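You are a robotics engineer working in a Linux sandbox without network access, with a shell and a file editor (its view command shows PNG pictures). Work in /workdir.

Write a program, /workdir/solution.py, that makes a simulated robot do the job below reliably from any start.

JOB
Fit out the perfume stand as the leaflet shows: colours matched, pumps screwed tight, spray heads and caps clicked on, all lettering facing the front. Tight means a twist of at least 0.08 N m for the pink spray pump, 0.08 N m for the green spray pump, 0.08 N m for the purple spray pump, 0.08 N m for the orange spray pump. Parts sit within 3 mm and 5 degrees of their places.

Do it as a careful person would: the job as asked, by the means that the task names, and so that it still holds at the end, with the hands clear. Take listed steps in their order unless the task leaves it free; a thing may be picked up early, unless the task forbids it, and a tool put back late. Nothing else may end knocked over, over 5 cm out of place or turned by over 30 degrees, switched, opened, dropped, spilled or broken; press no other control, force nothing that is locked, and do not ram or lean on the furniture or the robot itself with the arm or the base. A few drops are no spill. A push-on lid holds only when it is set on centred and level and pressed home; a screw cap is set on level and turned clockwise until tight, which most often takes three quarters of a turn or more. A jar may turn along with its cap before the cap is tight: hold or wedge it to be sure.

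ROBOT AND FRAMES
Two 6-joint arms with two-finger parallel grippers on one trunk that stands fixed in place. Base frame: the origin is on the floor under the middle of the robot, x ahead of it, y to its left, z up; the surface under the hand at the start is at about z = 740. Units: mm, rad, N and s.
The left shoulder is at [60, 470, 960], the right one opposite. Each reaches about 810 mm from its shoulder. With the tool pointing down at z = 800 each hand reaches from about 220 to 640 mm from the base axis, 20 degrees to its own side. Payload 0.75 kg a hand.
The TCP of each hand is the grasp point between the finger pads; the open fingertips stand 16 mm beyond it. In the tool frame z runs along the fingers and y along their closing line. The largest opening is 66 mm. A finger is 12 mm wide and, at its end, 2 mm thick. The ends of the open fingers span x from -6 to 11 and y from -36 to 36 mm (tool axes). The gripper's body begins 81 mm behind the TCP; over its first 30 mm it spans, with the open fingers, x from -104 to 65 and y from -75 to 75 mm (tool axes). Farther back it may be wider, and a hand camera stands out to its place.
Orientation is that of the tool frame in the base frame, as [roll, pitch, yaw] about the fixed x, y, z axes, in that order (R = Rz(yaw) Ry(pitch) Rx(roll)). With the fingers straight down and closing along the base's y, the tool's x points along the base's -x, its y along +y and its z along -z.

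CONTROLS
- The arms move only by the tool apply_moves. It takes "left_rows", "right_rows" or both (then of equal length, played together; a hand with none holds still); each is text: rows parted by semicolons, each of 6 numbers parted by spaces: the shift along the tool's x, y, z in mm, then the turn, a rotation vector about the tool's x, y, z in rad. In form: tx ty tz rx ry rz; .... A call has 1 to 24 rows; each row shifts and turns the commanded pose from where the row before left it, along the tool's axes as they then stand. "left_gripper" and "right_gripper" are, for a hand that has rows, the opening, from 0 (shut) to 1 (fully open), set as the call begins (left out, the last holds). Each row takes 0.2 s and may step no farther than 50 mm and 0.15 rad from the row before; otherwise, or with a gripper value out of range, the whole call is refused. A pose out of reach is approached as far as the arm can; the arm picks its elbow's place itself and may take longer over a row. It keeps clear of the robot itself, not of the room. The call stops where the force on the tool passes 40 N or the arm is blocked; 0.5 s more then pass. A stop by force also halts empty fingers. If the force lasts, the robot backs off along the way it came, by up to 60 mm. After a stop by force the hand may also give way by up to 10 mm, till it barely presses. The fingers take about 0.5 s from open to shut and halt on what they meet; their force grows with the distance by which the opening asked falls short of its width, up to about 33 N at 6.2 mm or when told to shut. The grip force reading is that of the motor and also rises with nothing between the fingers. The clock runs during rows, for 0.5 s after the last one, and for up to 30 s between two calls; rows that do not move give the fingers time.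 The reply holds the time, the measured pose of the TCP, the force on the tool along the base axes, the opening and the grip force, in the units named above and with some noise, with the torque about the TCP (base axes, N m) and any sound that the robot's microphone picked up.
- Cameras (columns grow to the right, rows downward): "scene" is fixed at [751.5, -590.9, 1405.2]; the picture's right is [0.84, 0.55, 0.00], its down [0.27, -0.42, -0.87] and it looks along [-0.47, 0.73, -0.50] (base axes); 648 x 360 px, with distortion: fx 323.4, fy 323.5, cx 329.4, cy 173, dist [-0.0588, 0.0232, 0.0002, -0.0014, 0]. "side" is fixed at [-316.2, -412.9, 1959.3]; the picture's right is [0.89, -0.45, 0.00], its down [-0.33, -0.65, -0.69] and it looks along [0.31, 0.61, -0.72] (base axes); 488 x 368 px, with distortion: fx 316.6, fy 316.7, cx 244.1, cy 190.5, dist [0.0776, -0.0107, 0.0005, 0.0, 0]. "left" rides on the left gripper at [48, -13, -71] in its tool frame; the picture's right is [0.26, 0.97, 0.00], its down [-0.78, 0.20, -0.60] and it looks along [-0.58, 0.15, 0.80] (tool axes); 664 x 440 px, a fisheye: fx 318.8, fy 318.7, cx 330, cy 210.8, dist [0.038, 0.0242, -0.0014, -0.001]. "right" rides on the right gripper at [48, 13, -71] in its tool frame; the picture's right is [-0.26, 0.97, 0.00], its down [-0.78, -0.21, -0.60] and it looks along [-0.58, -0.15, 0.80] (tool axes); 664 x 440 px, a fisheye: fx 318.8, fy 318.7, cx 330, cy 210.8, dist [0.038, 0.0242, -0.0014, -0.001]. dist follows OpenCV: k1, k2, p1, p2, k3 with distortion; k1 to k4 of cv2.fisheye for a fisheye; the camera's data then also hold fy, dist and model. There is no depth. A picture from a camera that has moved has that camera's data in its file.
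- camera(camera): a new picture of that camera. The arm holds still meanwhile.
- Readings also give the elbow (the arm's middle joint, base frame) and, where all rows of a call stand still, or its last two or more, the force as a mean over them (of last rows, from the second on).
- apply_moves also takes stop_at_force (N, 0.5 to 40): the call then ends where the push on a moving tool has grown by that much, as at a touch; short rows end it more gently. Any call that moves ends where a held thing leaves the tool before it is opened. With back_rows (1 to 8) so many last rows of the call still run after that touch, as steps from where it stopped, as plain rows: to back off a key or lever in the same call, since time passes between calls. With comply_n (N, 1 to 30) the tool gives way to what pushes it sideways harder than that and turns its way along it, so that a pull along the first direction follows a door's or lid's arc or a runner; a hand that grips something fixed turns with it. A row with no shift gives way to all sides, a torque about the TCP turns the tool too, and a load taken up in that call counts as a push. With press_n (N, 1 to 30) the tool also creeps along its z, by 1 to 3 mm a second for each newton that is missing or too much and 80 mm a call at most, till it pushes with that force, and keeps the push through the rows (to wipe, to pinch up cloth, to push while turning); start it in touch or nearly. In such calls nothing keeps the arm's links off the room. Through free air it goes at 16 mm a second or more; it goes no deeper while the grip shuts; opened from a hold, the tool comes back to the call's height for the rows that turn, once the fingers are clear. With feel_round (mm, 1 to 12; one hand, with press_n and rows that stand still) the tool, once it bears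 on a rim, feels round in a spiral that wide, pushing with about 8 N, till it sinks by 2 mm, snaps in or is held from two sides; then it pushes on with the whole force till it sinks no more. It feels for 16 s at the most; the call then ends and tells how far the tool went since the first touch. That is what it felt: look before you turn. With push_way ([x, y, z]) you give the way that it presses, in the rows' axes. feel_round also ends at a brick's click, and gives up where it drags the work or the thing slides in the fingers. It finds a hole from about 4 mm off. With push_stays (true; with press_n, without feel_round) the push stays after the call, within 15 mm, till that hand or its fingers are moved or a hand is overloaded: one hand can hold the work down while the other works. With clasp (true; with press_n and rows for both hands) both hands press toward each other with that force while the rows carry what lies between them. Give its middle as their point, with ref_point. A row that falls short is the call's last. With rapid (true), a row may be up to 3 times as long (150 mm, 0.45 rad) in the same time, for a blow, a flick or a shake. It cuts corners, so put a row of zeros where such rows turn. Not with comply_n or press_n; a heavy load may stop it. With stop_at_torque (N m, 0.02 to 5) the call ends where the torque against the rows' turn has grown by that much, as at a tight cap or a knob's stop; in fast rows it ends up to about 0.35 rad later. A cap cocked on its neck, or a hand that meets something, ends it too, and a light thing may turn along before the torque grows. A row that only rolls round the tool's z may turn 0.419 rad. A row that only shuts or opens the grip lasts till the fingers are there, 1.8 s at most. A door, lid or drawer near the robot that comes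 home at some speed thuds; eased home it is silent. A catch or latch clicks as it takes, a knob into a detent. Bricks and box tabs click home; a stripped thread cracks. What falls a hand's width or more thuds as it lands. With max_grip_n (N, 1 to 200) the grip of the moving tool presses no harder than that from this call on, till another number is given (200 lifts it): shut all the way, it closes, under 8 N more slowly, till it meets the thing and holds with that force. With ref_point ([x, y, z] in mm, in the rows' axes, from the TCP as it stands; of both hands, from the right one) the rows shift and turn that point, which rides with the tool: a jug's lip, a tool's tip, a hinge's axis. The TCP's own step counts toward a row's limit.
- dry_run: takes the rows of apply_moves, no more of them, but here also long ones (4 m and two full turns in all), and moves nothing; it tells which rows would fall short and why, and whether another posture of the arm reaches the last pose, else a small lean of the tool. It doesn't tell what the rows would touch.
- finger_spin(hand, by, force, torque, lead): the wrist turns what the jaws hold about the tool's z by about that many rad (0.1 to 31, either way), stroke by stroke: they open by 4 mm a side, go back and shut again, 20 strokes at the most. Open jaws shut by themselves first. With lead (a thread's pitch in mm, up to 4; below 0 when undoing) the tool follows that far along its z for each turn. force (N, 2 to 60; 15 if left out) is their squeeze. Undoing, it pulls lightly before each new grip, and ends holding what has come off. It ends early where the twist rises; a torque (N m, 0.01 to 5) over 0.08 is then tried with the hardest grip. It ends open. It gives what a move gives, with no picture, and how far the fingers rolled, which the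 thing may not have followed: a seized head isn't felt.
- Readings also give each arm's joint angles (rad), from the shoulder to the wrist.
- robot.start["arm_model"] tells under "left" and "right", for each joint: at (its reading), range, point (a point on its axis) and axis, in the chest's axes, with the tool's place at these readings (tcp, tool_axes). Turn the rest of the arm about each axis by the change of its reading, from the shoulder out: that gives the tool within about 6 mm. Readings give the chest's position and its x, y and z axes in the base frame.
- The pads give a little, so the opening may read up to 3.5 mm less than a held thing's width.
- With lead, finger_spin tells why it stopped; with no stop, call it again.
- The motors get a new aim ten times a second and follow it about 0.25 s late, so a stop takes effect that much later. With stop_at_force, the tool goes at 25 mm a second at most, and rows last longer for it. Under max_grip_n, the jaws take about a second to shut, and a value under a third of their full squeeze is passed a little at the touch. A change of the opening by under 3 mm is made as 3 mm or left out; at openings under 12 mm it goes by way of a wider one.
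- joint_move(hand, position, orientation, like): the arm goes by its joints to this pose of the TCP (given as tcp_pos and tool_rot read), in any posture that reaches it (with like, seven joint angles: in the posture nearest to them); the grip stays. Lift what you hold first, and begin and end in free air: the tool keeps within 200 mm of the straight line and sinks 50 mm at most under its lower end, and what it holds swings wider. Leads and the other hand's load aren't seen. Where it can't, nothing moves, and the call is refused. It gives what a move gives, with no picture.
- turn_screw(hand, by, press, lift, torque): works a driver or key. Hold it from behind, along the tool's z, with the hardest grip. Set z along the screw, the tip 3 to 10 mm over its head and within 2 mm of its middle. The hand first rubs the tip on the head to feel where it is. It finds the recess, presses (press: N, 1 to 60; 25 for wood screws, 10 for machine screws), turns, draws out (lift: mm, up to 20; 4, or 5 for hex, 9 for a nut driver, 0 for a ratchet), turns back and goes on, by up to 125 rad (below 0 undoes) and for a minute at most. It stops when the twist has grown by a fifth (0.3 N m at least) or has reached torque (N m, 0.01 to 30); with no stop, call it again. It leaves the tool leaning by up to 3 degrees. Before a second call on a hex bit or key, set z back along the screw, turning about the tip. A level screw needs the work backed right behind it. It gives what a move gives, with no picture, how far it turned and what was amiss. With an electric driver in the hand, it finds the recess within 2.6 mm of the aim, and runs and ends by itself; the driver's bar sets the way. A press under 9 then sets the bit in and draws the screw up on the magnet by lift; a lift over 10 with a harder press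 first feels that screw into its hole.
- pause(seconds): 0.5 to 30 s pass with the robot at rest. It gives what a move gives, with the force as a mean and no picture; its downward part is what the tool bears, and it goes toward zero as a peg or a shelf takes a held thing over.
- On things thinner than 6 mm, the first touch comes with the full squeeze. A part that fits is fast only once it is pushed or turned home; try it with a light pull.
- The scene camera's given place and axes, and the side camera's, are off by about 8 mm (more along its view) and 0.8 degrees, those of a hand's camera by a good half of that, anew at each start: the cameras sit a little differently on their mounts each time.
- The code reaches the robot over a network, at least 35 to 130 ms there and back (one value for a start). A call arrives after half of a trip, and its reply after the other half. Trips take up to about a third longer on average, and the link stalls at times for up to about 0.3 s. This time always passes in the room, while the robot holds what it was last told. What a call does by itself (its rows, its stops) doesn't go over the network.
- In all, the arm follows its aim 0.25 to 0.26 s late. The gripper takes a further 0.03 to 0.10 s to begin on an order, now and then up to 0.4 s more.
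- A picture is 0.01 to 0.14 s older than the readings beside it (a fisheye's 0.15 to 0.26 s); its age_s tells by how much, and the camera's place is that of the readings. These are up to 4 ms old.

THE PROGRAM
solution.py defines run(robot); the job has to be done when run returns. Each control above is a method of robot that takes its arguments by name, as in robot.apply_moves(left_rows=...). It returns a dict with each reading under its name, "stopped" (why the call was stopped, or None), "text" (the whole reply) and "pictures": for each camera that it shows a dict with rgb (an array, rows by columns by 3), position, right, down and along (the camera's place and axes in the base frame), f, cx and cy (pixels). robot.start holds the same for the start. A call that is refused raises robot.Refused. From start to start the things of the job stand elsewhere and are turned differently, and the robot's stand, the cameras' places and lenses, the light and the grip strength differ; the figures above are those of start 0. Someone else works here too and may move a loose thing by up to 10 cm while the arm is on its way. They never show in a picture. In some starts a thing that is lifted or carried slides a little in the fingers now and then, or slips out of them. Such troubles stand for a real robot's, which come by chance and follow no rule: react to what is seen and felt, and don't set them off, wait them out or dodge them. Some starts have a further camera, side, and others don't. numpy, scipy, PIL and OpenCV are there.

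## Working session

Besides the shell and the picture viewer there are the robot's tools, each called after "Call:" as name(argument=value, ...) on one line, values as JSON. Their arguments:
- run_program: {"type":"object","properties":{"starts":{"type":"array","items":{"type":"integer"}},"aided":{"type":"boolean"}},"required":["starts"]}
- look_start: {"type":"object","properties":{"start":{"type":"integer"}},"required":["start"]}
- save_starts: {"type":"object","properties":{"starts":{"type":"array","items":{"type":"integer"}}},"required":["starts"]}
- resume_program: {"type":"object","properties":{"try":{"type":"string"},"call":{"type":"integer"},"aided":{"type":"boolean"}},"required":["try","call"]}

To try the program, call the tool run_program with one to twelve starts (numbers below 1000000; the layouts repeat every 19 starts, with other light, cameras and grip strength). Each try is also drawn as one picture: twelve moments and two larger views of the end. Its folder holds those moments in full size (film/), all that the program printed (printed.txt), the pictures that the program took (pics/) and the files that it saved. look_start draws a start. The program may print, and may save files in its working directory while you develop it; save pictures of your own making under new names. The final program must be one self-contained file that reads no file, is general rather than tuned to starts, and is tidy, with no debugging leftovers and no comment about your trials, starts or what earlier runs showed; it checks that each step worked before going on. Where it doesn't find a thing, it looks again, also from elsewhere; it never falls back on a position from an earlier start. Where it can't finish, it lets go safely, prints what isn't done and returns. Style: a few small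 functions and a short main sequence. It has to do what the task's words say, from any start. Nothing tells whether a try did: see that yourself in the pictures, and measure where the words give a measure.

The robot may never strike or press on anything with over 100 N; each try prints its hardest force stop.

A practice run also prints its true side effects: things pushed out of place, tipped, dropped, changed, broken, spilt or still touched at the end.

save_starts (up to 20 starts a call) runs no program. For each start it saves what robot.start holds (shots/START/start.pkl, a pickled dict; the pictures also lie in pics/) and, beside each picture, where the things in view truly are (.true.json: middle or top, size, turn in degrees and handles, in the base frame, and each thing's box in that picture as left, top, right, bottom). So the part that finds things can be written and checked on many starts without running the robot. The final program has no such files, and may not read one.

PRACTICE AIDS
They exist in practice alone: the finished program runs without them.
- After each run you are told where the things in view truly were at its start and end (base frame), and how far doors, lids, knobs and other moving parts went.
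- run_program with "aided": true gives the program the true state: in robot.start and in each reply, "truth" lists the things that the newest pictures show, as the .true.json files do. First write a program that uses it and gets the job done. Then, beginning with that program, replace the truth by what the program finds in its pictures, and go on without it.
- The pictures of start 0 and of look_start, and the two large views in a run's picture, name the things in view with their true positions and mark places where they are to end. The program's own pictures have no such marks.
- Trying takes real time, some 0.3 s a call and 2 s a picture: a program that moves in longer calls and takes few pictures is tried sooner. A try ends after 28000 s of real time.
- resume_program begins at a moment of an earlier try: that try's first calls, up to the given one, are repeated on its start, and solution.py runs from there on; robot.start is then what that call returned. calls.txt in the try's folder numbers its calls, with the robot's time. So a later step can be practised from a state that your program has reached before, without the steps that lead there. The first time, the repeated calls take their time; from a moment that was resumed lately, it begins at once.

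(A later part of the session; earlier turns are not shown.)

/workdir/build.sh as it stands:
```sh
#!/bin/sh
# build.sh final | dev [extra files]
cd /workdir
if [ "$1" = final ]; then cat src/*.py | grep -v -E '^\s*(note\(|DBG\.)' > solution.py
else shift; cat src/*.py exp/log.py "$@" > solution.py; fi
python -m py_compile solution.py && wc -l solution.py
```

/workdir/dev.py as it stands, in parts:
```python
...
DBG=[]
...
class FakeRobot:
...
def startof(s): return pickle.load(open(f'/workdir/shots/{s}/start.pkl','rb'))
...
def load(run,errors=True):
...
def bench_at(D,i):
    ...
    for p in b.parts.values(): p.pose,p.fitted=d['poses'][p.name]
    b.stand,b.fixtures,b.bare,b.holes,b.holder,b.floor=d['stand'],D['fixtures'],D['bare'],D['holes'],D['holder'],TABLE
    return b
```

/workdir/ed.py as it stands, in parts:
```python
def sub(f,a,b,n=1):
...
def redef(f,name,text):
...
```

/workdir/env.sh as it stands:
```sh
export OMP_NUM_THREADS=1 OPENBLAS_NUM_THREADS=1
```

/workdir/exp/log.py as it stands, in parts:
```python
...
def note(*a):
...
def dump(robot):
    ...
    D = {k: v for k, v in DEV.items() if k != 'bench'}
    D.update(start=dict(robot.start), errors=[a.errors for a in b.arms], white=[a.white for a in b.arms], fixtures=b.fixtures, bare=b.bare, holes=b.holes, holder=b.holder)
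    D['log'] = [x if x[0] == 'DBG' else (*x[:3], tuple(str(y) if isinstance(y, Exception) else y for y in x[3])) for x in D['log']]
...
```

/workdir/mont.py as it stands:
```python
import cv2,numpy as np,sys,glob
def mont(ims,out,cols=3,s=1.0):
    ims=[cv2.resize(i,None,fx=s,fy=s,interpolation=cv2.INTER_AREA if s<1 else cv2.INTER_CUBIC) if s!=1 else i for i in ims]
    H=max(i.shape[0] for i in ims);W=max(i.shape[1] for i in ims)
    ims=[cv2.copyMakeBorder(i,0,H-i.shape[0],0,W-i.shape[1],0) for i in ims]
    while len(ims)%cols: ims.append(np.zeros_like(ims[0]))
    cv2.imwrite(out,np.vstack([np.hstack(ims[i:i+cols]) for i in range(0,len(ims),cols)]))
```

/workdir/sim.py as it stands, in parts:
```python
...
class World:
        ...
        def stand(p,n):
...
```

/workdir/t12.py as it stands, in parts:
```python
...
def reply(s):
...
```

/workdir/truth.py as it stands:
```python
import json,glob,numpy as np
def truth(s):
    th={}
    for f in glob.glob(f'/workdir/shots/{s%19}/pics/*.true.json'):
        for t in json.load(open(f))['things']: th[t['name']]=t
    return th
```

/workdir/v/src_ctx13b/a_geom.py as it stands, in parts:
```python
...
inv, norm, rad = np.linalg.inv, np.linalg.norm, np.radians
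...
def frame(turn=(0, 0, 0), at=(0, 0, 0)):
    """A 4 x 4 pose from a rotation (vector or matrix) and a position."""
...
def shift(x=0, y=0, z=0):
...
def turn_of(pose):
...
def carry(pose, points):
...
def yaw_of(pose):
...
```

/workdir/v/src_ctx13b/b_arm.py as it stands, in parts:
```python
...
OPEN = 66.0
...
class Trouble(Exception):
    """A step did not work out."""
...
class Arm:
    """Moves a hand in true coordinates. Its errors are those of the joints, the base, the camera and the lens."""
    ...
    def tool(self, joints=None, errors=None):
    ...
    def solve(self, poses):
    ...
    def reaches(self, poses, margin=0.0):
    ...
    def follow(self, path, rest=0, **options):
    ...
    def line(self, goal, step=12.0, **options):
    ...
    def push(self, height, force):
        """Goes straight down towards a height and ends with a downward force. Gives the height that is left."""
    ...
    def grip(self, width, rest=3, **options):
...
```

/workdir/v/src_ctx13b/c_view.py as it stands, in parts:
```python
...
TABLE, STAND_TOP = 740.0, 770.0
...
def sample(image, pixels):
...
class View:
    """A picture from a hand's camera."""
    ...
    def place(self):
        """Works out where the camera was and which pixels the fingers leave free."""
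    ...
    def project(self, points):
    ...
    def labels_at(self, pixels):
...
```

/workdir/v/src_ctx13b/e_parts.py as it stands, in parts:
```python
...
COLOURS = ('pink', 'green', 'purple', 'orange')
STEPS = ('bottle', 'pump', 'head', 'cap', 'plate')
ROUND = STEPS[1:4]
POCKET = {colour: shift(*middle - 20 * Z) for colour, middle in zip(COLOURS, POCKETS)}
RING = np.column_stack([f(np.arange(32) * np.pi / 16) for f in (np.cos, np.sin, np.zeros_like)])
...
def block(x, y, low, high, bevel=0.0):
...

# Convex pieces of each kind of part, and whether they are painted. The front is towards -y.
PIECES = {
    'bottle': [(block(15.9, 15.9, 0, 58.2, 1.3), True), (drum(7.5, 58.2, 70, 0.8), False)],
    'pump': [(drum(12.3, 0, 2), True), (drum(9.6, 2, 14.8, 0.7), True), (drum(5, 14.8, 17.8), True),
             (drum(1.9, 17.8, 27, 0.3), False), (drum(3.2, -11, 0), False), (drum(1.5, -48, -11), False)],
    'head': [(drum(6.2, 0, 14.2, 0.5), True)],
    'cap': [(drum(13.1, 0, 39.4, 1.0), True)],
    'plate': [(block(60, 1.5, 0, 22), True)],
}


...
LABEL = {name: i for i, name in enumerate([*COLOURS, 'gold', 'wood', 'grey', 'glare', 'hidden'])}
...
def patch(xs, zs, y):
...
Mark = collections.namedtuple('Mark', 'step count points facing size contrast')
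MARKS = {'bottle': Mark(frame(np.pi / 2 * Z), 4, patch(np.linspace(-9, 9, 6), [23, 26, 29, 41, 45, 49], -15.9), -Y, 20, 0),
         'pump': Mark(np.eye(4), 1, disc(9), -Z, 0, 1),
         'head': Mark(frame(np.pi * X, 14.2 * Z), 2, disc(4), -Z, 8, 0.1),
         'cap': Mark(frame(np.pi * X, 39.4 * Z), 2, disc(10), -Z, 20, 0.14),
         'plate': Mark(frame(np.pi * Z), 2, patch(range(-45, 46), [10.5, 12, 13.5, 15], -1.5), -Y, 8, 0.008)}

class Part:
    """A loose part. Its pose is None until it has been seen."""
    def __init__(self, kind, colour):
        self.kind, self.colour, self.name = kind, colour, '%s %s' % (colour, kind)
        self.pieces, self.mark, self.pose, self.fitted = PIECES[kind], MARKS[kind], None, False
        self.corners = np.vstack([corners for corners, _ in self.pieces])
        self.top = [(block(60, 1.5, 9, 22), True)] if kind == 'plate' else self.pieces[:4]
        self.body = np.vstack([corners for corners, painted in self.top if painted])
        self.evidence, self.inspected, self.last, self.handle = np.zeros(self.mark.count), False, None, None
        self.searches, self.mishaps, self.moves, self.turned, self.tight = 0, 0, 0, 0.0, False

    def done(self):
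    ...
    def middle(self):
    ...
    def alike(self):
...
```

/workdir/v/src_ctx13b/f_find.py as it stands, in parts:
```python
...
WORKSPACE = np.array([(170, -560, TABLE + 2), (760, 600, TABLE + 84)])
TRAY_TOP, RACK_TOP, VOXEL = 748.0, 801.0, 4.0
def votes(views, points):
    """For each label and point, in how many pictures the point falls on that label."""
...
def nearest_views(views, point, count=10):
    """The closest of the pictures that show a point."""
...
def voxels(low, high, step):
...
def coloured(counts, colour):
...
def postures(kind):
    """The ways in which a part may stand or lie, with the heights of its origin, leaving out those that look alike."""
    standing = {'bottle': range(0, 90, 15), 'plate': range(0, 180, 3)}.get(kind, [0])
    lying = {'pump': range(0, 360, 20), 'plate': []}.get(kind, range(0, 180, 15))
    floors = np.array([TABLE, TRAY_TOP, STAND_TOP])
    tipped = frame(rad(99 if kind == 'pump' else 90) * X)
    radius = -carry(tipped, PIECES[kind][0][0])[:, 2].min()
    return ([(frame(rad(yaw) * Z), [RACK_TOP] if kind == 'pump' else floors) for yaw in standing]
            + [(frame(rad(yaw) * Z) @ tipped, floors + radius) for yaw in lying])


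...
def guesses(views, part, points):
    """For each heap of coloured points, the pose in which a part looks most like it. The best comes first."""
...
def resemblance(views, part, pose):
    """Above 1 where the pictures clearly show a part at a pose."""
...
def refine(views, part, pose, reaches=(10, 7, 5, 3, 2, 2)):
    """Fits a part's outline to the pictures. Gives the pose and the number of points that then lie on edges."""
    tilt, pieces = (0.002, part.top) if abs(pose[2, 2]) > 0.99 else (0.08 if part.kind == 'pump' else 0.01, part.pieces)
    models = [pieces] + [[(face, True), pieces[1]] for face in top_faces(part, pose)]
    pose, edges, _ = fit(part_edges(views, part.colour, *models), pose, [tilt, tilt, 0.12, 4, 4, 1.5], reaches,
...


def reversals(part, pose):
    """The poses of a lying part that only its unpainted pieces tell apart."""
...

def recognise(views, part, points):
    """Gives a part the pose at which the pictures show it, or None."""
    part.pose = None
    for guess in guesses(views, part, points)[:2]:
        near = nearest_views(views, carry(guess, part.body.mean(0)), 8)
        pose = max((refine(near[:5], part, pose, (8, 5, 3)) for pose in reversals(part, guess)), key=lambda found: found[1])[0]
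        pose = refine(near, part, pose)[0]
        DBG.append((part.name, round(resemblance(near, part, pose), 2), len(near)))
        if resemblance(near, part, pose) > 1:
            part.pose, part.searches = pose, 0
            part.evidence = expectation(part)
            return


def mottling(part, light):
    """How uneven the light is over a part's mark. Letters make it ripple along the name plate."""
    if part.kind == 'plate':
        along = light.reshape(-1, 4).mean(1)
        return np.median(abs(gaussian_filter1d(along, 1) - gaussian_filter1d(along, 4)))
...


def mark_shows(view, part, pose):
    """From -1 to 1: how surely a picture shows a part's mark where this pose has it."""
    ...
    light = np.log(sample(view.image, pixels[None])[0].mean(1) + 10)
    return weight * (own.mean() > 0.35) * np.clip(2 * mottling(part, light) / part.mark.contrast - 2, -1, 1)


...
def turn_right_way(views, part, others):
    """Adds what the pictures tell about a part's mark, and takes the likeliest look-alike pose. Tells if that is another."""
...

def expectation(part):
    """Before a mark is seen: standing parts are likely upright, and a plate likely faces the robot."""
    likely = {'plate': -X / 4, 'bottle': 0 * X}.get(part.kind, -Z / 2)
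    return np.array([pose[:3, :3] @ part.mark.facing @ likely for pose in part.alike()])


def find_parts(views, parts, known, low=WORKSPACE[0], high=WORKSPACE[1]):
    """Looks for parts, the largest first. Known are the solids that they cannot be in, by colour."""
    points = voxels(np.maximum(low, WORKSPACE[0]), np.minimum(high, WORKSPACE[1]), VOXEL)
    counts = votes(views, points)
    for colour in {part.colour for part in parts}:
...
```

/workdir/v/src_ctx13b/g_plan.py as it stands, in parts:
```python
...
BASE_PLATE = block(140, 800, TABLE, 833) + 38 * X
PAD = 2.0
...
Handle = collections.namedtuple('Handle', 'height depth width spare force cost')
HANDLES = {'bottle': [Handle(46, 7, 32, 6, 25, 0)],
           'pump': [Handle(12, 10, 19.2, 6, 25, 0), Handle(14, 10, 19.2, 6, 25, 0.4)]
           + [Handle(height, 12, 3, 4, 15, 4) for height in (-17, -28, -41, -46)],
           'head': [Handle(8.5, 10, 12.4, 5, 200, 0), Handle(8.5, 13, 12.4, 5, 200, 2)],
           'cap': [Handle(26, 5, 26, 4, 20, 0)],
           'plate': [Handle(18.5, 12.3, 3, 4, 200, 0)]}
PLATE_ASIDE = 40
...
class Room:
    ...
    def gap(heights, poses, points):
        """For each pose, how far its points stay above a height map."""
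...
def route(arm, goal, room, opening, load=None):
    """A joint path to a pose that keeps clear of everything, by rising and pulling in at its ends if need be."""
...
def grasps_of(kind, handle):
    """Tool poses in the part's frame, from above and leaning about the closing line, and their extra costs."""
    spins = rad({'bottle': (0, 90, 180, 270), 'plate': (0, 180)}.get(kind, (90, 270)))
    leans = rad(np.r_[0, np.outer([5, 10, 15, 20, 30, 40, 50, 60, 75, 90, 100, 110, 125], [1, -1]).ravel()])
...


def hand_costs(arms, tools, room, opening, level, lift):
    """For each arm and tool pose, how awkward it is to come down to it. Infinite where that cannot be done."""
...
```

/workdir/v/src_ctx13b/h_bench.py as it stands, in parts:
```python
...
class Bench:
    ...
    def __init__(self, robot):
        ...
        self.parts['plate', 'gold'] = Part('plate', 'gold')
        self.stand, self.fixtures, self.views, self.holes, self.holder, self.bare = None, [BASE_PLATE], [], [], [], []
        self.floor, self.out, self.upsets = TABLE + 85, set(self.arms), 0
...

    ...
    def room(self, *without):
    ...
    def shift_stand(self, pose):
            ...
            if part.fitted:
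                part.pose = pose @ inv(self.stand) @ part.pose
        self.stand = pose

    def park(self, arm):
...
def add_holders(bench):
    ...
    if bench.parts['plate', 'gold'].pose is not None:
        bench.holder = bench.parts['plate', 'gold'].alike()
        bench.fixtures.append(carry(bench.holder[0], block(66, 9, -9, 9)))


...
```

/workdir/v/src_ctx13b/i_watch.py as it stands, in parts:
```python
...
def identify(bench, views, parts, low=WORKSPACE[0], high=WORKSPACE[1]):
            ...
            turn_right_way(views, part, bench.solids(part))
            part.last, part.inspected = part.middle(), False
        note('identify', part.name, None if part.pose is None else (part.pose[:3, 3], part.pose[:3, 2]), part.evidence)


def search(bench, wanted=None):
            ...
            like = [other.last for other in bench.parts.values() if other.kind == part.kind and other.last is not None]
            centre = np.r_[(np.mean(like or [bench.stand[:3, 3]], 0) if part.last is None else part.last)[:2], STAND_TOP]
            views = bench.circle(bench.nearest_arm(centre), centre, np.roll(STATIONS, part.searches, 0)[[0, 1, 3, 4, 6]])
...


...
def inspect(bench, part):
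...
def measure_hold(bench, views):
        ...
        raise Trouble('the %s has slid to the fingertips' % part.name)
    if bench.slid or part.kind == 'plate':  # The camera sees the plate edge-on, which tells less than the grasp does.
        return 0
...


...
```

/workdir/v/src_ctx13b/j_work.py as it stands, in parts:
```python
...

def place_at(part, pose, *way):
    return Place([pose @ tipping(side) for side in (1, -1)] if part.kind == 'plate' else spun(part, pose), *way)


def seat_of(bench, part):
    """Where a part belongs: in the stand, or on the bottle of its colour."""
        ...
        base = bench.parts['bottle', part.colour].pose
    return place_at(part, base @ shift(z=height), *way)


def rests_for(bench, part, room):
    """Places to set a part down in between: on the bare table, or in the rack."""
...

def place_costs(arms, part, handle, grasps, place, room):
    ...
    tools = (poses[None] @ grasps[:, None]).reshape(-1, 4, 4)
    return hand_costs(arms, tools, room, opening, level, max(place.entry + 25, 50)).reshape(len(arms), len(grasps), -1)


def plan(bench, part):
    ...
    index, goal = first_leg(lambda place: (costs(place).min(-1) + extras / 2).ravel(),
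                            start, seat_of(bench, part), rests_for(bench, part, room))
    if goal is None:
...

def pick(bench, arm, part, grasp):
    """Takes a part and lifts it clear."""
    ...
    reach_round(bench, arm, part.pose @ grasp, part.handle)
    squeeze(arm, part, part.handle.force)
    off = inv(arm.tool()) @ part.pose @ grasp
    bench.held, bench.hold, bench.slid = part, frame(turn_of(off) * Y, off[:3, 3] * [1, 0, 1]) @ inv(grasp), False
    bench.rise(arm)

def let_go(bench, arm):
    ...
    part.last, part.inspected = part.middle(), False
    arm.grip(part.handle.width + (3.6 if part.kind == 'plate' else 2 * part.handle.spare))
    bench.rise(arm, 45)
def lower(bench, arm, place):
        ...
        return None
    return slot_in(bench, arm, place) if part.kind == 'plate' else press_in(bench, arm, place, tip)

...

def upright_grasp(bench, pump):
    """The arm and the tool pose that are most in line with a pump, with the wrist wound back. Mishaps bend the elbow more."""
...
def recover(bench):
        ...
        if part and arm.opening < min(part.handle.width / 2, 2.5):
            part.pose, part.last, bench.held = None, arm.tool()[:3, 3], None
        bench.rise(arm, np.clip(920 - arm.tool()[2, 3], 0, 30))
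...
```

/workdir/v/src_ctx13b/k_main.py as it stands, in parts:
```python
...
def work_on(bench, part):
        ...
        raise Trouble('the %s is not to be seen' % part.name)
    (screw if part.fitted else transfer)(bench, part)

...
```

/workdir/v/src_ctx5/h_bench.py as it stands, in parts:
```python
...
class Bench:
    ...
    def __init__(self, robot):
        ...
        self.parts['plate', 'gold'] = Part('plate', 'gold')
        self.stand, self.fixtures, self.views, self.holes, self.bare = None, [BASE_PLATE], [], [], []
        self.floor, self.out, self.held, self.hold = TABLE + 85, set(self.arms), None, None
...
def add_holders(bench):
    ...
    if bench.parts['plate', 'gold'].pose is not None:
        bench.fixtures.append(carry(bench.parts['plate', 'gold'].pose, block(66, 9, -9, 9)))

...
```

View /workdir/v/show.png

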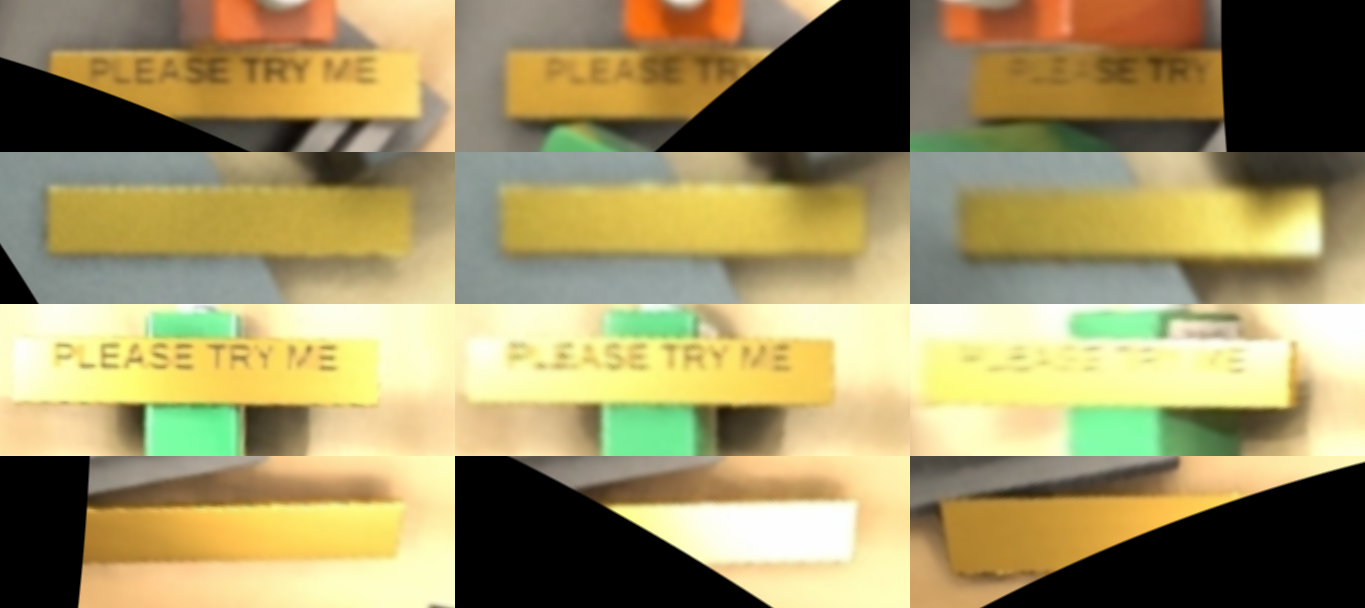

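```bash
cd /workdir && . ./env.sh && cat ed.py && cat > e1.py <<'E'
from ed import *
sub('e_',"STEPS = ('bottle', 'pump', 'head', 'cap', 'plate')\nROUND = STEPS[1:4]","STEPS = ('bottle', 'pump', 'head', 'cap', 'slab', 'plate')\nROUND, PLATE_FORMS = STEPS[1:4], STEPS[4:]")
sub('e_',"# Convex pieces of each kind of part, and whether they are painted. The front is towards -y.","# Convex pieces of each kind of part, and whether they are painted. The front is towards -y.\n# A slab is the name plate when it has fallen flat; its upper edge is then towards -y.")
sub('e_',"""    'plate': [(block(60, 1.5, 0, 22), True)],
}
""","""    'slab': [(block(60, 11, 0, 3), True)],
    'plate': [(block(60, 1.5, 0, 22), True)],
}
PLATE_IN_SLAB = frame(np.pi / 2 * X, (0, 11, 1.5))
""")
sub('e_',"""         'plate': Mark(""","""         'slab': Mark(frame(np.pi * Z), 2, carry(PLATE_IN_SLAB, patch(range(-45, 46), range(14, 18), 1.5)), Z, 8, 0.008),
         'plate': Mark(""")
sub('e_',"""        self.kind, self.colour, self.name = kind, colour, '%s %s' % (colour, kind)
        self.pieces, self.mark, self.pose, self.fitted = PIECES[kind], MARKS[kind], None, False
        self.corners = np.vstack([corners for corners, _ in self.pieces])
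        self.top = [(block(60, 1.5, 9, 22), True)] if kind == 'plate' else self.pieces[:4]
        self.body = np.vstack([corners for corners, painted in self.top if painted])
        self.evidence, self.inspected, self.last, self.handle = np.zeros(self.mark.count), False, None, None
        self.searches, self.mishaps, self.moves, self.turned, self.tight = 0, 0, 0, 0.0, False
""","""        self.colour, self.name = colour, '%s %s' % (colour, kind)
        self.pose, self.last, self.handle, self.fitted, self.inspected = None, None, None, False, False
        self.searches, self.mishaps, self.moves, self.turned, self.tight = 0, 0, 0, 0.0, False
        self.take_form(kind)

    def take_form(self, kind):
        self.kind, self.pieces, self.mark, self.evidence = kind, PIECES[kind], MARKS[kind], np.zeros(MARKS[kind].count)
        self.corners = np.vstack([corners for corners, _ in self.pieces])
        self.top = [(block(60, 1.5, 9, 22), True)] if kind == 'plate' else self.pieces[:4]
        self.body = np.vstack([corners for corners, painted in self.top if painted])
""")
sub('f_',"""    standing = {'bottle': range(0, 90, 15), 'plate': range(0, 180, 3)}.get(kind, [0])
    lying = {'pump': range(0, 360, 20), 'plate': []}.get(kind, range(0, 180, 15))
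    floors = np.array([TABLE, TRAY_TOP, STAND_TOP])
""","""    floors = np.array([TABLE, TRAY_TOP, STAND_TOP])
    if kind in PLATE_FORMS:
        return [(frame(rad(yaw) * Z), np.r_[floors, TRAY_TOP + 8] if kind == 'slab' else floors) for yaw in range(0, 180, 3)]
    standing = range(0, 90, 15) if kind == 'bottle' else [0]
    lying = range(0, 360, 20) if kind == 'pump' else range(0, 180, 15)
""")
sub('f_',"""    tilt, pieces = (0.002, part.top) if abs(pose[2, 2]) > 0.99 else (0.08 if part.kind == 'pump' else 0.01, part.pieces)
""","""    upright = abs(pose[2, 2]) > 0.99 and part.kind != 'slab'
    tilt, pieces = (0.002, part.top) if upright else (0.08 if part.kind in ('pump', 'slab') else 0.01, part.pieces)
""")
redef('f_','recognise','''def recognise(views, part, points):
    """Gives a part the pose at which the pictures show it, or None. Once it has been handled, the name plate may lie flat."""
    part.pose = None
    for kind in PLATE_FORMS if part.kind in PLATE_FORMS and part.moves else [part.kind]:
        part.take_form(kind)
        for guess in guesses(views, part, points)[:2]:
            near = nearest_views(views, carry(guess, part.body.mean(0)), 8)
            pose = max((refine(near[:5], part, pose, (8, 5, 3)) for pose in reversals(part, guess)), key=lambda found: found[1])[0]
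            pose = refine(near, part, pose)[0]
            DBG.append((part.name, kind, round(resemblance(near, part, pose), 2), len(near)))
            if resemblance(near, part, pose) > 1:
                part.pose, part.searches = pose, 0
                part.evidence = expectation(part)
                return
''')
sub('f_',"""    if part.kind == 'plate':
        along =""","""    if part.kind in PLATE_FORMS:
        along =""")
redef('f_','expectation','''def expectation(part):
    """Before a mark is seen: standing parts are likely upright, and a plate likely faces the robot.

    A slab that shows no lettering lies face down, and has likely kept its heading as it fell.
    """
    if part.kind == 'slab':
        return np.array([pose[:3, 0] @ part.last[:3, 0] / 2 for pose in part.alike()])
    likely = {'plate': -X / 4, 'bottle': 0 * X}.get(part.kind, -Z / 2)
    return np.array([pose[:3, :3] @ part.mark.facing @ likely for pose in part.alike()])
''')
sub('i_',"part.last, part.inspected = part.middle(), False","part.last, part.inspected = part.pose, False")
sub('i_',"""    part.pose = pose
    part.last = part.middle()
""","""    part.pose = part.last = pose
""")
sub('i_',"""            centre = np.r_[(np.mean(like or [bench.stand[:3, 3]], 0) if part.last is None else part.last)[:2], STAND_TOP]""",
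"""            centre = np.r_[(np.mean(like or [bench.stand], 0) if part.last is None else part.last)[:2, 3], STAND_TOP]""")
sub('j_',"part.last, part.inspected = part.middle(), False","part.last, part.inspected = part.pose, False")
sub('j_',"part.pose, part.last, bench.held = None, arm.tool()[:3, 3], None","part.pose, part.last, bench.held = None, arm.tool() @ bench.hold, None")
E
python e1.py && cat > t84.py <<'E'
from dev import *
def views_of(run,sl):
    D=pickle.load(open(f'runs/{run}/dev.pkl','rb'));allv=D['views']
    arms={h:Arm(FakeRobot(D['start']),h) for h in ('left','right')}
    for a,e,w in zip(arms.values(),D['errors'],D['white']): a.errors,a.white=e,w
    vs=[]
    for v in allv[sl]:
        a=arms[v['side']];a.joints,a.opening=v['joints'],v['opening']
        vs.append(View(a,{**v['picture'],'rgb':cv2.imdecode(v['picture']['rgb'],1)}))
    return D,vs
if __name__=='__main__':
  ims=[]
  for run,sl in [(f[5:],slice(-5,None)) for f in sorted(glob.glob('runs/026_*'))]+[('023_start125',slice(179,184))]:
    D,vs=views_of(run,sl);t=D['views'][sl][-1]['truth']['name plate'];c=np.array(t['centre'])
    print(run[-3:],c,t['yaw'],t.get('tilt'),t.get('foot_top_z'))
    row=[]
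    for kind in PLATE_FORMS:
        p=Part(kind,'gold');p.last=frame(rad(-100)*Z)
        pts=voxels(np.maximum(c-160,WORKSPACE[0]),np.minimum(c+160,WORKSPACE[1]),VOXEL);pts=pts[coloured(votes(vs,pts),'gold')]
        t0=time.time()
        for g in guesses(vs,p,pts)[:1]:
            near=nearest_views(vs,carry(g,p.body.mean(0)),8)
            pose=refine(near[:5],p,g,(8,5,3))[0];pose,n=refine(near,p,pose);p.pose=pose;p.evidence=expectation(p);turn_right_way(vs,p,[]);pose=p.pose
            print('   ',kind,len(pts),'res %.2f'%resemblance(near,p,pose),n,carry(pose,p.corners.mean(0))-c,'yaw %.0f'%np.degrees(yaw_of(pose)),'tilt',np.degrees(pose[2,:2]).round(),p.evidence,'%.1fs'%(time.time()-t0))
E
timeout 500 python t84.py
```

```text
def sub(f,a,b,n=1):
    import glob
    f=glob.glob('/workdir/src/'+f+'*')[0]
    s=open(f).read(); assert s.count(a)>=1,(f,a); open(f,'w').write(s.replace(a,b) if n==0 else s.replace(a,b,n))
def redef(f,name,text):
    import glob,re
    f=glob.glob('/workdir/src/'+f+'*')[0]
    s=open(f).read(); m=re.search(r'^( *)def %s\('%name,s,re.M); assert m,(f,name)
    ind=m.group(1); e=re.search(r'\n\n+(?= {0,%d}\S)'%len(ind),s[m.start():])
    end=m.start()+e.start() if e else len(s.rstrip())
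    open(f,'w').write(s[:m.start()]+text.strip('\n')+s[end:])
171 [355. 326. 755.] -141.0 94 [748.0, 763.0]
    slab 1711 res 1.69 326 [-2.61  1.68  0.73] yaw -141 tilt [ 5. -5.] [1.31 1.3 ] 0.5s
    plate 1711 res 0.50 128 [ 2.78 -6.61 -8.12] yaw -141 tilt [ 0. -0.] [ 0.29 -0.16] 0.4s
173 [369. 181. 747.] -22.0 99 [740.0, 755.0]
    slab 774 res 1.53 292 [-3.06 -0.85  0.01] yaw -22 tilt [-4. 12.] [-0.94 -1.19] 0.5s
    plate 774 res 0.71 60 [-1.85  3.98  8.55] yaw -23 tilt [-0. -0.] [ 0.07 -0.1 ] 0.4s
176 [235. 310. 760.] -91.0 0 [749.0, 771.0]
    slab 161 res 0.33 112 [ 5.26  8.26 10.93] yaw -91 tilt [-0.  4.] [ 0.49 -0.49] 0.4s
    plate 161 res 1.77 299 [-3.84  1.19  4.28] yaw -91 tilt [-0.  0.] [ 0.25 -0.25] 0.4s
178 [349. 209. 753.] -108.0 65 [740.0, 766.0]
    slab 760 res 1.49 206 [1.7  2.09 0.19] yaw -108 tilt [ -7. -25.] [ 0.01 -0.96] 0.3s
    plate 760 res 1.10 54 [-5.5  -5.21  4.04] yaw -105 tilt [-0.  0.] [ 0.17 -0.27] 0.2s
181 [265. 197. 758.] -115.0 7 [740.0, 775.0]
    slab 394 res 0.70 135 [-4.63 -0.35 -0.71] yaw -115 tilt [-7.  3.] [0.48 0.09] 0.7s
    plate 394 res 1.36 177 [ 2.55 -0.82 -1.78] yaw -116 tilt [-0.  0.] [ 0.22 -0.32] 0.6s
183 [403. 123. 749.] -122.0 90 [748.0, 751.0]
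    slab 1855 res 1.92 420 [ 1.99 -1.54  0.37] yaw -122 tilt [ 1. -6.] [-1.53 -2.39] 0.5s
    plate 1855 res 1.31 192 [-3.89  4.75 -1.63] yaw -122 tilt [-0. -0.] [ 0.25 -0.21] 0.4s
186 [416. 347. 759.] -88.0 0 [748.0, 770.0]
    slab 503 res 1.04 128 [-11.06   3.32  11.88] yaw -88 tilt [  1. -16.] [ 0.61 -0.37] 0.3s
    plate 503 res 1.68 155 [-2.04  4.37  0.79] yaw -88 tilt [0. 0.] [ 0.39 -0.23] 0.2s
189 [326.  82. 773.] 172.0 90 [772.0, 775.0]
    slab 1124 res 0.94 317 [ 9.97 -4.59  0.23] yaw -9 tilt [-0.  2.] [ 2.36 -2.4 ] 0.7s
    plate 1124 res 0.44 111 [  8.59 -12.91  -8.1 ] yaw 173 tilt [-0. -0.] [0.21 0.03] 0.5s
125 [286. 263. 745.] -83.0 111 [740.0, 751.0]
    slab 961 res 1.93 236 [-1.12  3.47 -0.76] yaw -82 tilt [ 1. 22.] [-0.07 -1.06] 0.3s
    plate 961 res 0.89 80 [-2.91 11.95 10.39] yaw -82 tilt [0. 0.] [ 0.25 -0.32] 0.3s
```

```bash
cd /workdir && . ./env.sh && cat > t85.py <<'E'
from t84 import *
for run,sl in [('026_start%d'%n,slice(-5,None)) for n in (171,173,178,183,189)]+[('023_start125',slice(179,184))]:
    D,vs=views_of(run,sl);t=D['views'][sl][-1]['truth']['name plate'];c=np.array(t['centre'])
    p=Part('slab','gold');p.last=frame(rad(-100)*Z)
    pts=voxels(np.maximum(c-160,WORKSPACE[0]),np.minimum(c+160,WORKSPACE[1]),VOXEL);pts=pts[coloured(votes(vs,pts),'gold')]
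    g=guesses(vs,p,pts)[0];pose=refine(vs,p,refine(vs,p,g,(8,5,3))[0])[0];p.pose=pose
    print(run[-3:],[x[3][3] for x in D['log'] if x[0]!='DBG' and x[3][0]=='DROP'])
    for q in p.alike():
        s=''
        for v in vs:
            px=v.project(carry(q,p.mark.points));lab=v.labels_at(px);light=np.log(sample(v.image,px[None])[0].mean(1)+10)
            s+='  %.3f h%.1f o%.1f %+.1f|'%(mottling(p,light),(lab==LABEL['hidden']).mean(),(lab==LABEL['gold']).mean(),mark_shows(v,p,q))
        print('  %4.0f'%np.degrees(yaw_of(q)),s)
E
timeout 500 python t85.py
```

```text
171 [np.float64(-147.792767999998)]
    39   0.042 h0.0 o1.0 +0.8|  0.042 h0.3 o0.7 +0.0|  0.017 h0.0 o0.5 +0.4|  0.035 h0.2 o0.8 +0.0|  0.053 h0.0 o0.5 +0.5|
  -141   0.006 h0.2 o0.8 +0.0|  0.005 h0.5 o0.5 +0.0|  0.016 h0.0 o0.5 +0.4|  0.004 h0.2 o0.8 +0.0|  0.038 h0.1 o0.4 +0.5|
173 [np.float64(-13.23847682238884)]
   158   0.001 h0.1 o0.5 -0.6|  0.001 h0.5 o0.5 +0.0|  0.001 h0.0 o1.0 -0.5|  0.002 h0.3 o0.2 +0.0|  0.002 h0.4 o0.6 +0.0|
   -22   0.001 h0.0 o0.5 -0.6|  0.001 h0.5 o0.5 +0.0|  0.001 h0.0 o1.0 -0.5|  0.001 h0.4 o0.0 +0.0|  0.003 h0.3 o0.7 +0.0|
178 [np.float64(-84.37071095196235)]
    72   0.000 h1.0 o0.0 +0.0|  0.001 h0.1 o0.2 -0.0|  0.002 h0.0 o1.0 -0.3|  0.003 h0.0 o0.9 -0.1|  0.000 h1.0 o0.0 +0.0|
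  -108   0.000 h1.0 o0.0 +0.0|  0.002 h0.5 o0.0 +0.0|  0.001 h0.0 o1.0 -0.4|  0.003 h0.0 o0.9 -0.1|  0.000 h1.0 o0.0 +0.0|
183 [np.float64(-100.55616176110199)]
    58   0.003 h0.0 o1.0 -0.6|  0.003 h0.0 o1.0 -0.3|  0.004 h0.0 o1.0 -0.5|  0.003 h0.0 o1.0 -0.2|  0.003 h0.0 o1.0 -0.3|
  -122   0.003 h0.0 o1.0 -0.6|  0.003 h0.0 o1.0 -0.4|  0.004 h0.0 o1.0 -0.5|  0.003 h0.0 o1.0 -0.2|  0.002 h0.0 o1.0 -0.3|
189 [np.float64(-143.12283127357225)]
   171   0.001 h0.0 o0.7 -0.9|  0.001 h0.0 o0.5 -0.5|  0.002 h0.0 o1.0 -0.6|  0.000 h0.0 o0.0 -0.0|  0.001 h0.0 o1.0 -0.5|
    -9   0.034 h0.0 o0.8 +0.9|  0.032 h0.0 o0.6 +0.5|  0.020 h0.0 o1.0 +0.6|  0.010 h0.0 o0.0 +0.0|  0.031 h0.0 o1.0 +0.4|
125 []
    98   0.002 h0.1 o0.7 -0.4|  0.001 h0.5 o0.0 +0.0|  0.002 h0.0 o1.0 -0.2|  0.003 h0.4 o0.6 +0.0|  0.001 h0.3 o0.7 +0.0|
   -82   0.002 h0.1 o0.9 -0.4|  0.001 h0.6 o0.0 +0.0|  0.003 h0.0 o1.0 -0.2|  0.002 h0.7 o0.3 +0.0|  0.001 h0.3 o0.7 +0.0|
```

```bash
cd /workdir && . ./env.sh && cat > e2.py <<'E'
from ed import *
redef('f_','recognise','''def sighting(views, part, kind, points):
    """How clearly the pictures show a part in one form, that form, and the pose."""
    part.take_form(kind)
    for guess in guesses(views, part, points)[:2]:
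        near = nearest_views(views, carry(guess, part.body.mean(0)), 8)
        pose = max((refine(near[:5], part, pose, (8, 5, 3)) for pose in reversals(part, guess)), key=lambda found: found[1])[0]
        pose = refine(near, part, pose)[0]
        DBG.append((part.name, kind, round(resemblance(near, part, pose), 2), len(near)))
        if resemblance(near, part, pose) > 1:
            return resemblance(near, part, pose), kind, pose
    return 0, kind, None


def recognise(views, part, points):
    """Gives a part the pose at which the pictures show it, or None. Once it has been handled, the name plate may lie flat."""
    forms = PLATE_FORMS if part.kind in PLATE_FORMS and part.moves else [part.kind]
    _, kind, part.pose = max((sighting(views, part, kind, points) for kind in forms), key=lambda found: found[0])
    part.take_form(kind)
    if part.pose is not None:
        part.searches, part.evidence = 0, expectation(part)
''')
sub('f_',"pose[:3, 0] @ part.last[:3, 0] / 2 for","pose[:3, 0] @ part.last[:3, 0] / 4 for")
sub('f_',"part.mark.contrast - 2, -1, 1)","part.mark.contrast - 2, -(part.kind != 'slab'), 1)")
E
python e2.py && cat > t86.py <<'E'
from dev import *
S=startof(0);arms=[Arm(FakeRobot(S),h) for h in ('left','right')]
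for x,z in ((330,930),(380,930),(430,930),(380,980)):
  print(x,z)
  g,t=arms
  slab=frame(np.pi*Z*(g.sign<0),(x,0,z))@frame(-np.pi/4*X)
  for spin in (0,180):
    tool=slab@frame(rad(spin)*Z,(0,0,1.5))@frame(np.pi*Y)@shift(-PAD,0,-15)
    print(' g',spin,g.solve(tool),tool[:3,2],tool[:3,0])
    for aside in (40,-40):
      tool=slab@PLATE_IN_SLAB@frame(rad(spin)*Z,(aside,0,18.5))@frame(np.pi*Y)@shift(-PAD,0,-12.3)
      print(' t',spin,aside,t.solve(tool),t.solve(tool@shift(z=-60)),tool[:3,2],tool[:3,0])
E
timeout 100 python t86.py
```

```text
330 930
 g 0 [-0.86  0.33  1.73 -0.89  0.63 -0.24] [ 0.   -0.71 -0.71] [-1. -0. -0.]
 t 0 40 [0.79 0.4  1.6  0.86 0.72 0.24] [0.72 0.26 1.67 0.82 0.81 0.26] [ 0.    0.71 -0.71] [-1.  0. -0.]
 t 0 -40 [0.94 0.25 1.84 0.91 0.56 0.27] [0.87 0.09 1.91 0.83 0.67 0.32] [ 0.    0.71 -0.71] [-1.  0. -0.]
 g 180 [-0.87  0.32  1.75 -0.9   0.62  2.9 ] [-0.   -0.71 -0.71] [ 1. -0. -0.]
 t 180 40 [ 0.8   0.39  1.62  0.86  0.71 -2.9 ] [ 0.73  0.25  1.69  0.82  0.81 -2.88] [-0.    0.71 -0.71] [ 1.  0. -0.]
 t 180 -40 [ 0.95  0.24  1.85  0.91  0.55 -2.87] [ 0.88  0.08  1.92  0.83  0.66 -2.81] [-0.    0.71 -0.71] [ 1.  0. -0.]
380 930
 g 0 [-0.78  0.43  1.57 -0.86  0.73 -0.24] [ 0.   -0.71 -0.71] [-1. -0. -0.]
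 t 0 40 [0.72 0.52 1.41 0.82 0.82 0.26] [0.65 0.38 1.49 0.8  0.91 0.26] [ 0.    0.71 -0.71] [-1.  0. -0.]
 t 0 -40 [0.84 0.34 1.7  0.88 0.66 0.24] [0.77 0.19 1.77 0.83 0.76 0.27] [ 0.    0.71 -0.71] [-1.  0. -0.]
 g 180 [-0.78  0.42  1.59 -0.86  0.72  2.91] [-0.   -0.71 -0.71] [ 1. -0. -0.]
 t 180 40 [ 0.72  0.51  1.43  0.82  0.81 -2.88] [ 0.65  0.37  1.5   0.8   0.9  -2.88] [-0.    0.71 -0.71] [ 1.  0. -0.]
 t 180 -40 [ 0.85  0.33  1.71  0.88  0.65 -2.9 ] [ 0.78  0.18  1.78  0.83  0.75 -2.87] [-0.    0.71 -0.71] [ 1.  0. -0.]
430 930
 g 0 [-0.71  0.55  1.37 -0.81  0.83 -0.26] [ 0.   -0.71 -0.71] [-1. -0. -0.]
 t 0 40 [0.65 0.65 1.18 0.77 0.93 0.3 ] [0.59 0.52 1.26 0.77 1.01 0.28] [ 0.    0.71 -0.71] [-1.  0. -0.]
 t 0 -40 [0.76 0.45 1.53 0.84 0.76 0.25] [0.69 0.31 1.6  0.81 0.85 0.26] [ 0.    0.71 -0.71] [-1.  0. -0.]
 g 180 [-0.71  0.54  1.39 -0.82  0.82  2.89] [-0.   -0.71 -0.71] [ 1. -0. -0.]
 t 180 40 [ 0.66  0.64  1.2   0.78  0.92 -2.85] [ 0.59  0.51  1.28  0.77  1.01 -2.86] [-0.    0.71 -0.71] [ 1.  0. -0.]
 t 180 -40 [ 0.77  0.44  1.55  0.85  0.75 -2.9 ] [ 0.7   0.3   1.62  0.81  0.84 -2.89] [-0.    0.71 -0.71] [ 1.  0. -0.]
380 980
 g 0 [-0.78  0.37  1.49 -0.75  0.83 -0.38] [ 0.   -0.71 -0.71] [-1. -0. -0.]
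 t 0 40 [0.72 0.47 1.32 0.74 0.92 0.39] [0.65 0.34 1.37 0.72 1.02 0.38] [ 0.    0.71 -0.71] [-1.  0. -0.]
 t 0 -40 [0.84 0.28 1.62 0.75 0.76 0.41] [0.77 0.14 1.66 0.73 0.87 0.42] [ 0.    0.71 -0.71] [-1.  0. -0.]
 g 180 [-0.78  0.36  1.5  -0.75  0.82  2.76] [-0.   -0.71 -0.71] [ 1. -0. -0.]
 t 180 40 [ 0.72  0.45  1.34  0.74  0.91 -2.75] [ 0.65  0.33  1.39  0.73  1.01 -2.76] [-0.    0.71 -0.71] [ 1.  0. -0.]
 t 180 -40 [ 0.85  0.27  1.63  0.75  0.75 -2.73] [ 0.78  0.13  1.68  0.72  0.86 -2.71] [-0.    0.71 -0.71] [ 1.  0. -0.]
```

```bash
cd /workdir && . ./env.sh && grep -h -B1 "TRANSFER gold plate" runs/02[457]_*/trace.txt | grep plan | awk '{printf "%s ",$5}'; echo; cat > e3.py <<'E'
from ed import *
sub('g_',"""           'plate': [Handle(18.5""","""           'slab': [Handle(4.5, 15, 22, 4, 15, 0)],
           'plate': [Handle(18.5""")
sub('g_',"""    spins = rad({'bottle': (0, 90, 180, 270), 'plate': (0, 180)}.get(kind, (90, 270)))""",
"""    spins = rad((90, 270) if kind in ROUND else (0, 90, 180, 270) if kind == 'bottle' else (0, 180))""")
sub('h_',"""        self.stand, self.fixtures, self.views, self.holes, self.holder, self.bare = None, [BASE_PLATE], [], [], [], []""",
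"""        self.stand, self.fixtures, self.views, self.holes, self.bare = None, [BASE_PLATE], [], [], []""")
sub('h_',"""        bench.holder = bench.parts['plate', 'gold'].alike()
        bench.fixtures.append(carry(bench.holder[0], block(66, 9, -9, 9)))""","""        bench.fixtures.append(carry(bench.parts['plate', 'gold'].pose, block(66, 9, -9, 9)))""")
sub('j_',"""def place_at(part, pose, *way):
    return Place([pose @ tipping(side) for side in (1, -1)] if part.kind == 'plate' else spun(part, pose), *way)


""","")
sub('j_',"""    return place_at(part, base @ shift(z=height), *way)
""","""    pose = base @ shift(z=height)
    return Place([pose @ tipping(side) for side in (1, -1)] if part.kind == 'plate' else spun(part, pose), *way)
""")
redef('j_','rests_for','''def resting_poses(part, spots):
    """Poses of a part on bare spots of the table. The long name plate reaches from one spot to another."""
    if part.kind in PLATE_FORMS:
        return [frame(np.arctan2(*(b - a)[1::-1]) * Z, (a + b) / 2) for a, b in itertools.permutations(spots, 2) if 65 < norm(b - a) < 100]
    yaws, middle = rad(np.arange(0, 360, 30)), part.body.mean(0) * Z
    standing = [frame(yaw * Z) for yaw in {'bottle': yaws, 'pump': []}.get(part.kind, [0])]
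    side_up = np.round(np.arctan2(part.pose[2, 0], part.pose[2, 1]) / (np.pi / 2)) * np.pi / 2
    lying = [frame(yaw * Z) @ frame(rad(100.5 if part.kind == 'pump' else 90) * X) @ frame(side_up * Z) for yaw in yaws
             if part.kind == 'pump' or part.pose[2, 2] < 0.5]
    return [shift(*spot - carry(turn, middle) * [1, 1, 0] - carry(turn, part.corners)[:, 2].min() * Z) @ turn
            for spot in spots for turn in standing + lying]


def rests_for(bench, part, room):
    """Places to set a part down in between: on the bare table, or in the rack."""
    rests = [Place(spun(part, pose), 0, 0, [5 if part.kind == 'plate' else 2]) for pose in resting_poses(part, bench.bare)
             if room.gap(room.wide, shift(z=TRAY_TOP + 8), carry(pose, part.corners[::3]) * [1, 1, 0]) > 0]
    holes = [hole for hole in bench.holes if part.kind == 'pump' and room.gap(room.tight, shift(*hole), 5 * RING) > -5
             and (part is bench.held or norm(hole - part.pose[:3, 3]) > 15)]
    return rests + [Place(spun(part, shift(*hole)), 48, 11, [2]) for hole in holes]
''')
sub('j_',"""    \"\"\"For each arm and grasp, the cost at each of a place's poses.\"\"\"""","""    \"\"\"For each arm and grasp, the cost at each of a place's poses. A hand that leans far seldom gets a part to click.\"\"\"""")
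sub('j_',"""    return hand_costs(arms, tools, room, opening, level, max(place.entry + 25, 50)).reshape(len(arms), len(grasps), -1)
""","""    costs = hand_costs(arms, tools, room, opening, level, max(place.entry + 25, 50))
    return (costs + 10 * (len(place.forces) > 1) * (tools[:, 2, 2] > -0.55)).reshape(len(arms), len(grasps), -1)
""")
sub('j_',"""                            start, seat_of(bench, part), rests_for(bench, part, room))""",
"""                            start, start if part.kind == 'slab' else seat_of(bench, part), rests_for(bench, part, room))""")
sub('j_',"""def pick(bench, arm, part, grasp):""","""def hold_of(arm, pose, grasp):
    \"\"\"A part's pose in the hand that has closed on it. The fingers centre it and turn it square to themselves.\"\"\"
    off = inv(arm.tool()) @ pose @ grasp
    return frame(turn_of(off) * Y, off[:3, 3] * [1, 0, 1]) @ inv(grasp)


def pick(bench, arm, part, grasp):""")
sub('j_',"""    squeeze(arm, part, part.handle.force)
    off = inv(arm.tool()) @ part.pose @ grasp
    bench.held, bench.hold, bench.slid = part, frame(turn_of(off) * Y, off[:3, 3] * [1, 0, 1]) @ inv(grasp), False
""","""    if part.kind == 'slab':  # Its edges are so low that the fingertips have to touch what it lies on.
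        arm.push(arm.tool()[2, 3] - part.handle.height, 3)
    squeeze(arm, part, part.handle.force)
    bench.held, bench.hold, bench.slid = part, hold_of(arm, part.pose, grasp), False
""")
sub('j_',"(3.6 if part.kind == 'plate' else","(3.6 if part.kind == 'plate' and part.fitted else")
sub('j_',"if part.kind == 'plate' else press_in(","if part.kind == 'plate' and place.entry else press_in(")
sub('j_',"""def upright_grasp(""","""def hand_over(bench, giver, taker):
    \"\"\"The taker grips the faces of the slab that the giver holds by its edges. Only the hand that then has it stays out.\"\"\"
    part, handle = bench.held, HANDLES['plate'][0]
    meeting = frame(np.pi * (giver.sign < 0) * Z, (330, 0, 980)) @ frame(-np.pi / 4 * X)
    bench.move(giver, meeting @ inv(bench.hold), rest=2)
    pose = giver.tool() @ bench.hold @ PLATE_IN_SLAB
    grasp = min(zip(*grasps_of('plate', handle)), key=lambda way: 10 * way[1] + abs(taker.solve(pose @ way[0])[5]))[0]
    bench.out.add(taker)
    with contextlib.suppress(Trouble):
        taker.grip(20)
        taker.follow(route(taker, pose @ grasp @ shift(z=-50), bench.room(), OPEN))
        taker.line(pose @ grasp, 5)
        note('meet', (inv(pose @ grasp) @ taker.tool())[:3, 3], np.degrees(turn_of(inv(pose @ grasp) @ taker.tool())))
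        DBG.append(View(taker).index)
        taker.grip(0, 6, max_grip_n=handle.force)
    note('taken', taker.opening, giver.opening, taker.reply[taker.side + '_contact_force'])
    free = giver if 0.5 < taker.opening < 4.5 else taker
    if free is giver:
        part.take_form('plate')
        part.handle, bench.hold = handle, hold_of(taker, pose, grasp)
    free.grip(36)
    free.line(free.tool() @ shift(z=-50))
    bench.park(free)
    if free is taker:
        raise Trouble('the name plate was not passed on')


def stand_up(bench, slab):
    \"\"\"Gets a name plate that has fallen flat to stand on its edge.\"\"\"
    inspect(bench, slab)
    giver, grasp, _ = plan(bench, slab)
    taker = next(arm for arm in bench.arms if arm is not giver)
    note('STANDUP', giver.side, slab.pose[:3, 3], np.degrees(yaw_of(slab.pose)), np.degrees(slab.pose[2, :2]), slab.evidence)
    pick(bench, giver, slab, grasp)
    hand_over(bench, giver, taker)
    put_aside(bench, taker)


def upright_grasp(""")
sub('k_',"(screw if part.fitted else transfer)(bench, part)","(screw if part.fitted else stand_up if part.kind == 'slab' else transfer)(bench, part)")
sub('i_',"""    if bench.slid or part.kind == 'plate':  # The camera sees the plate edge-on, which tells less than the grasp does.""",
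"""    if bench.slid or part.kind in PLATE_FORMS:  # The camera sees little of the plate, which tells less than the grasp does.""")
E
python e3.py; sed -i 's/, holder=b.holder//' exp/log.py; sed -i "s/b.holes,b.holder,b.floor=/b.holes,b.floor=/; s/,D\['holder'\],TABLE/,TABLE/" dev.py; grep -n holder src/* sim.py | cut -c1-140
cat > exp/drop.py <<'E'

LIMIT = 900
_next_part, _pick, DROPS = next_part, pick, [1]
def next_part(bench):
    for part in bench.parts.values():
        if part.kind in ROUND: part.mishaps = 8
    return _next_part(bench)
def pick(bench, arm, part, grasp):
    _pick(bench, arm, part, grasp)
    if part.kind == 'plate' and DROPS:
        DROPS.pop()
        rng = np.random.default_rng(int(abs(bench.stand[0, 3]) * 1000))
        path = route(arm, shift(z=70) @ seat_of(bench, part).poses[0] @ inv(bench.hold), bench.room(), arm.opening, bench.load()) if arm.reaches(shift(z=70) @ seat_of(bench, part).poses[0] @ inv(bench.hold)) else route(arm, shift(z=70) @ seat_of(bench, part).poses[1] @ inv(bench.hold), bench.room(), arm.opening, bench.load())
        k = int(rng.integers(2, 8))
        arm.follow(path[:k])
        arm.follow(path[k:k + 3] if len(path) > k else path[-1:], **{arm.side + '_gripper': 0.15})
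        note('DROP', k, (arm.tool() @ bench.hold)[:3, 3], np.degrees(yaw_of(arm.tool() @ bench.hold)))
        raise Trouble('dropped')
E
./build.sh dev exp/drop.py
```

```text
2.80 6.30 2.60 3.60 3.80 2.20 2.80 2.70 2.00 4.20 5.80 4.20 2.80 6.10 2.20 2.40 2.20 5.50 2.90 3.90 3.60 2.50 2.30 4.70 4.60 5.20 3.20 5.80 2.60 3.80 3.80 2.80 5.10 2.90 2.30 2.20 2.30 4.10 
src/h_bench.py:165:def add_holders(bench):
src/h_bench.py:166:    """The pumps' rack and the plate's holder, which lie under those parts."""
src/h_bench.py:184:    add_holders(bench)
sim.py:31:        s.holes=[carry(G,(0,45*i,801)) for i in range(4)];s.holder=P
sim.py:41:            spots=[s.stand@shift(*q) for q in (POCKETS if p.kind=='bottle' else [SLOT])]+([s.holder@shift(z=9)] if p.kind=='plate'
sim.py:98:                        q=min((s.stand@shift(*SLOT),s.holder@shift(z=9)),key=lambda q:norm(q[:3,3]-low));d=carry(inv(q),low)
sim.py:176:    add_holders(bench);bench.floor=TABLE
2020 solution.py
```

```bash
cd /workdir && . ./env.sh && cat > t87.py <<'E'
from t84 import *
D,vs=views_of('023_start125',slice(179,184));b=bench_at(D,179);p=b.parts['plate','gold'];p.moves=1;p.last=frame(rad(-90)*Z,(280,260,800))
c=p.last[:3,3];t=time.time();identify(b,vs,[p],c-160,c+160);print(p.kind,p.pose,p.evidence,time.time()-t)
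arm,g,pl=plan(b,p);print(arm.side,p.pose@g,time.time()-t,len(rests_for(b,p,b.room())),len(b.bare))
p.take_form('plate');p.pose=frame(.3*Z,(400,-120,740));t=time.time();arm,g,pl=plan(b,p);print(arm.side,pl.poses[0],time.time()-t)
E
timeout 200 python t87.py
```

```text
slab [[  0.14   0.91  -0.39 285.47]
 [ -0.99   0.14  -0.05 266.51]
 [  0.01   0.39   0.92 742.88]
 [  0.     0.     0.     1.  ]] [ 0.25 -0.25] 1.0682604312896729Traceback (most recent call last):
  File "/workdir/t87.py", line 4, in <module>
    arm,g,pl=plan(b,p);print(arm.side,p.pose@g,time.time()-t,len(rests_for(b,p,b.room())),len(b.bare))
             ~~~~^^^^^
  File "<string>", line 1594, in plan
  File "<string>", line 1329, in lose
dev.Trouble: the gold plate cannot be carried to its place
```

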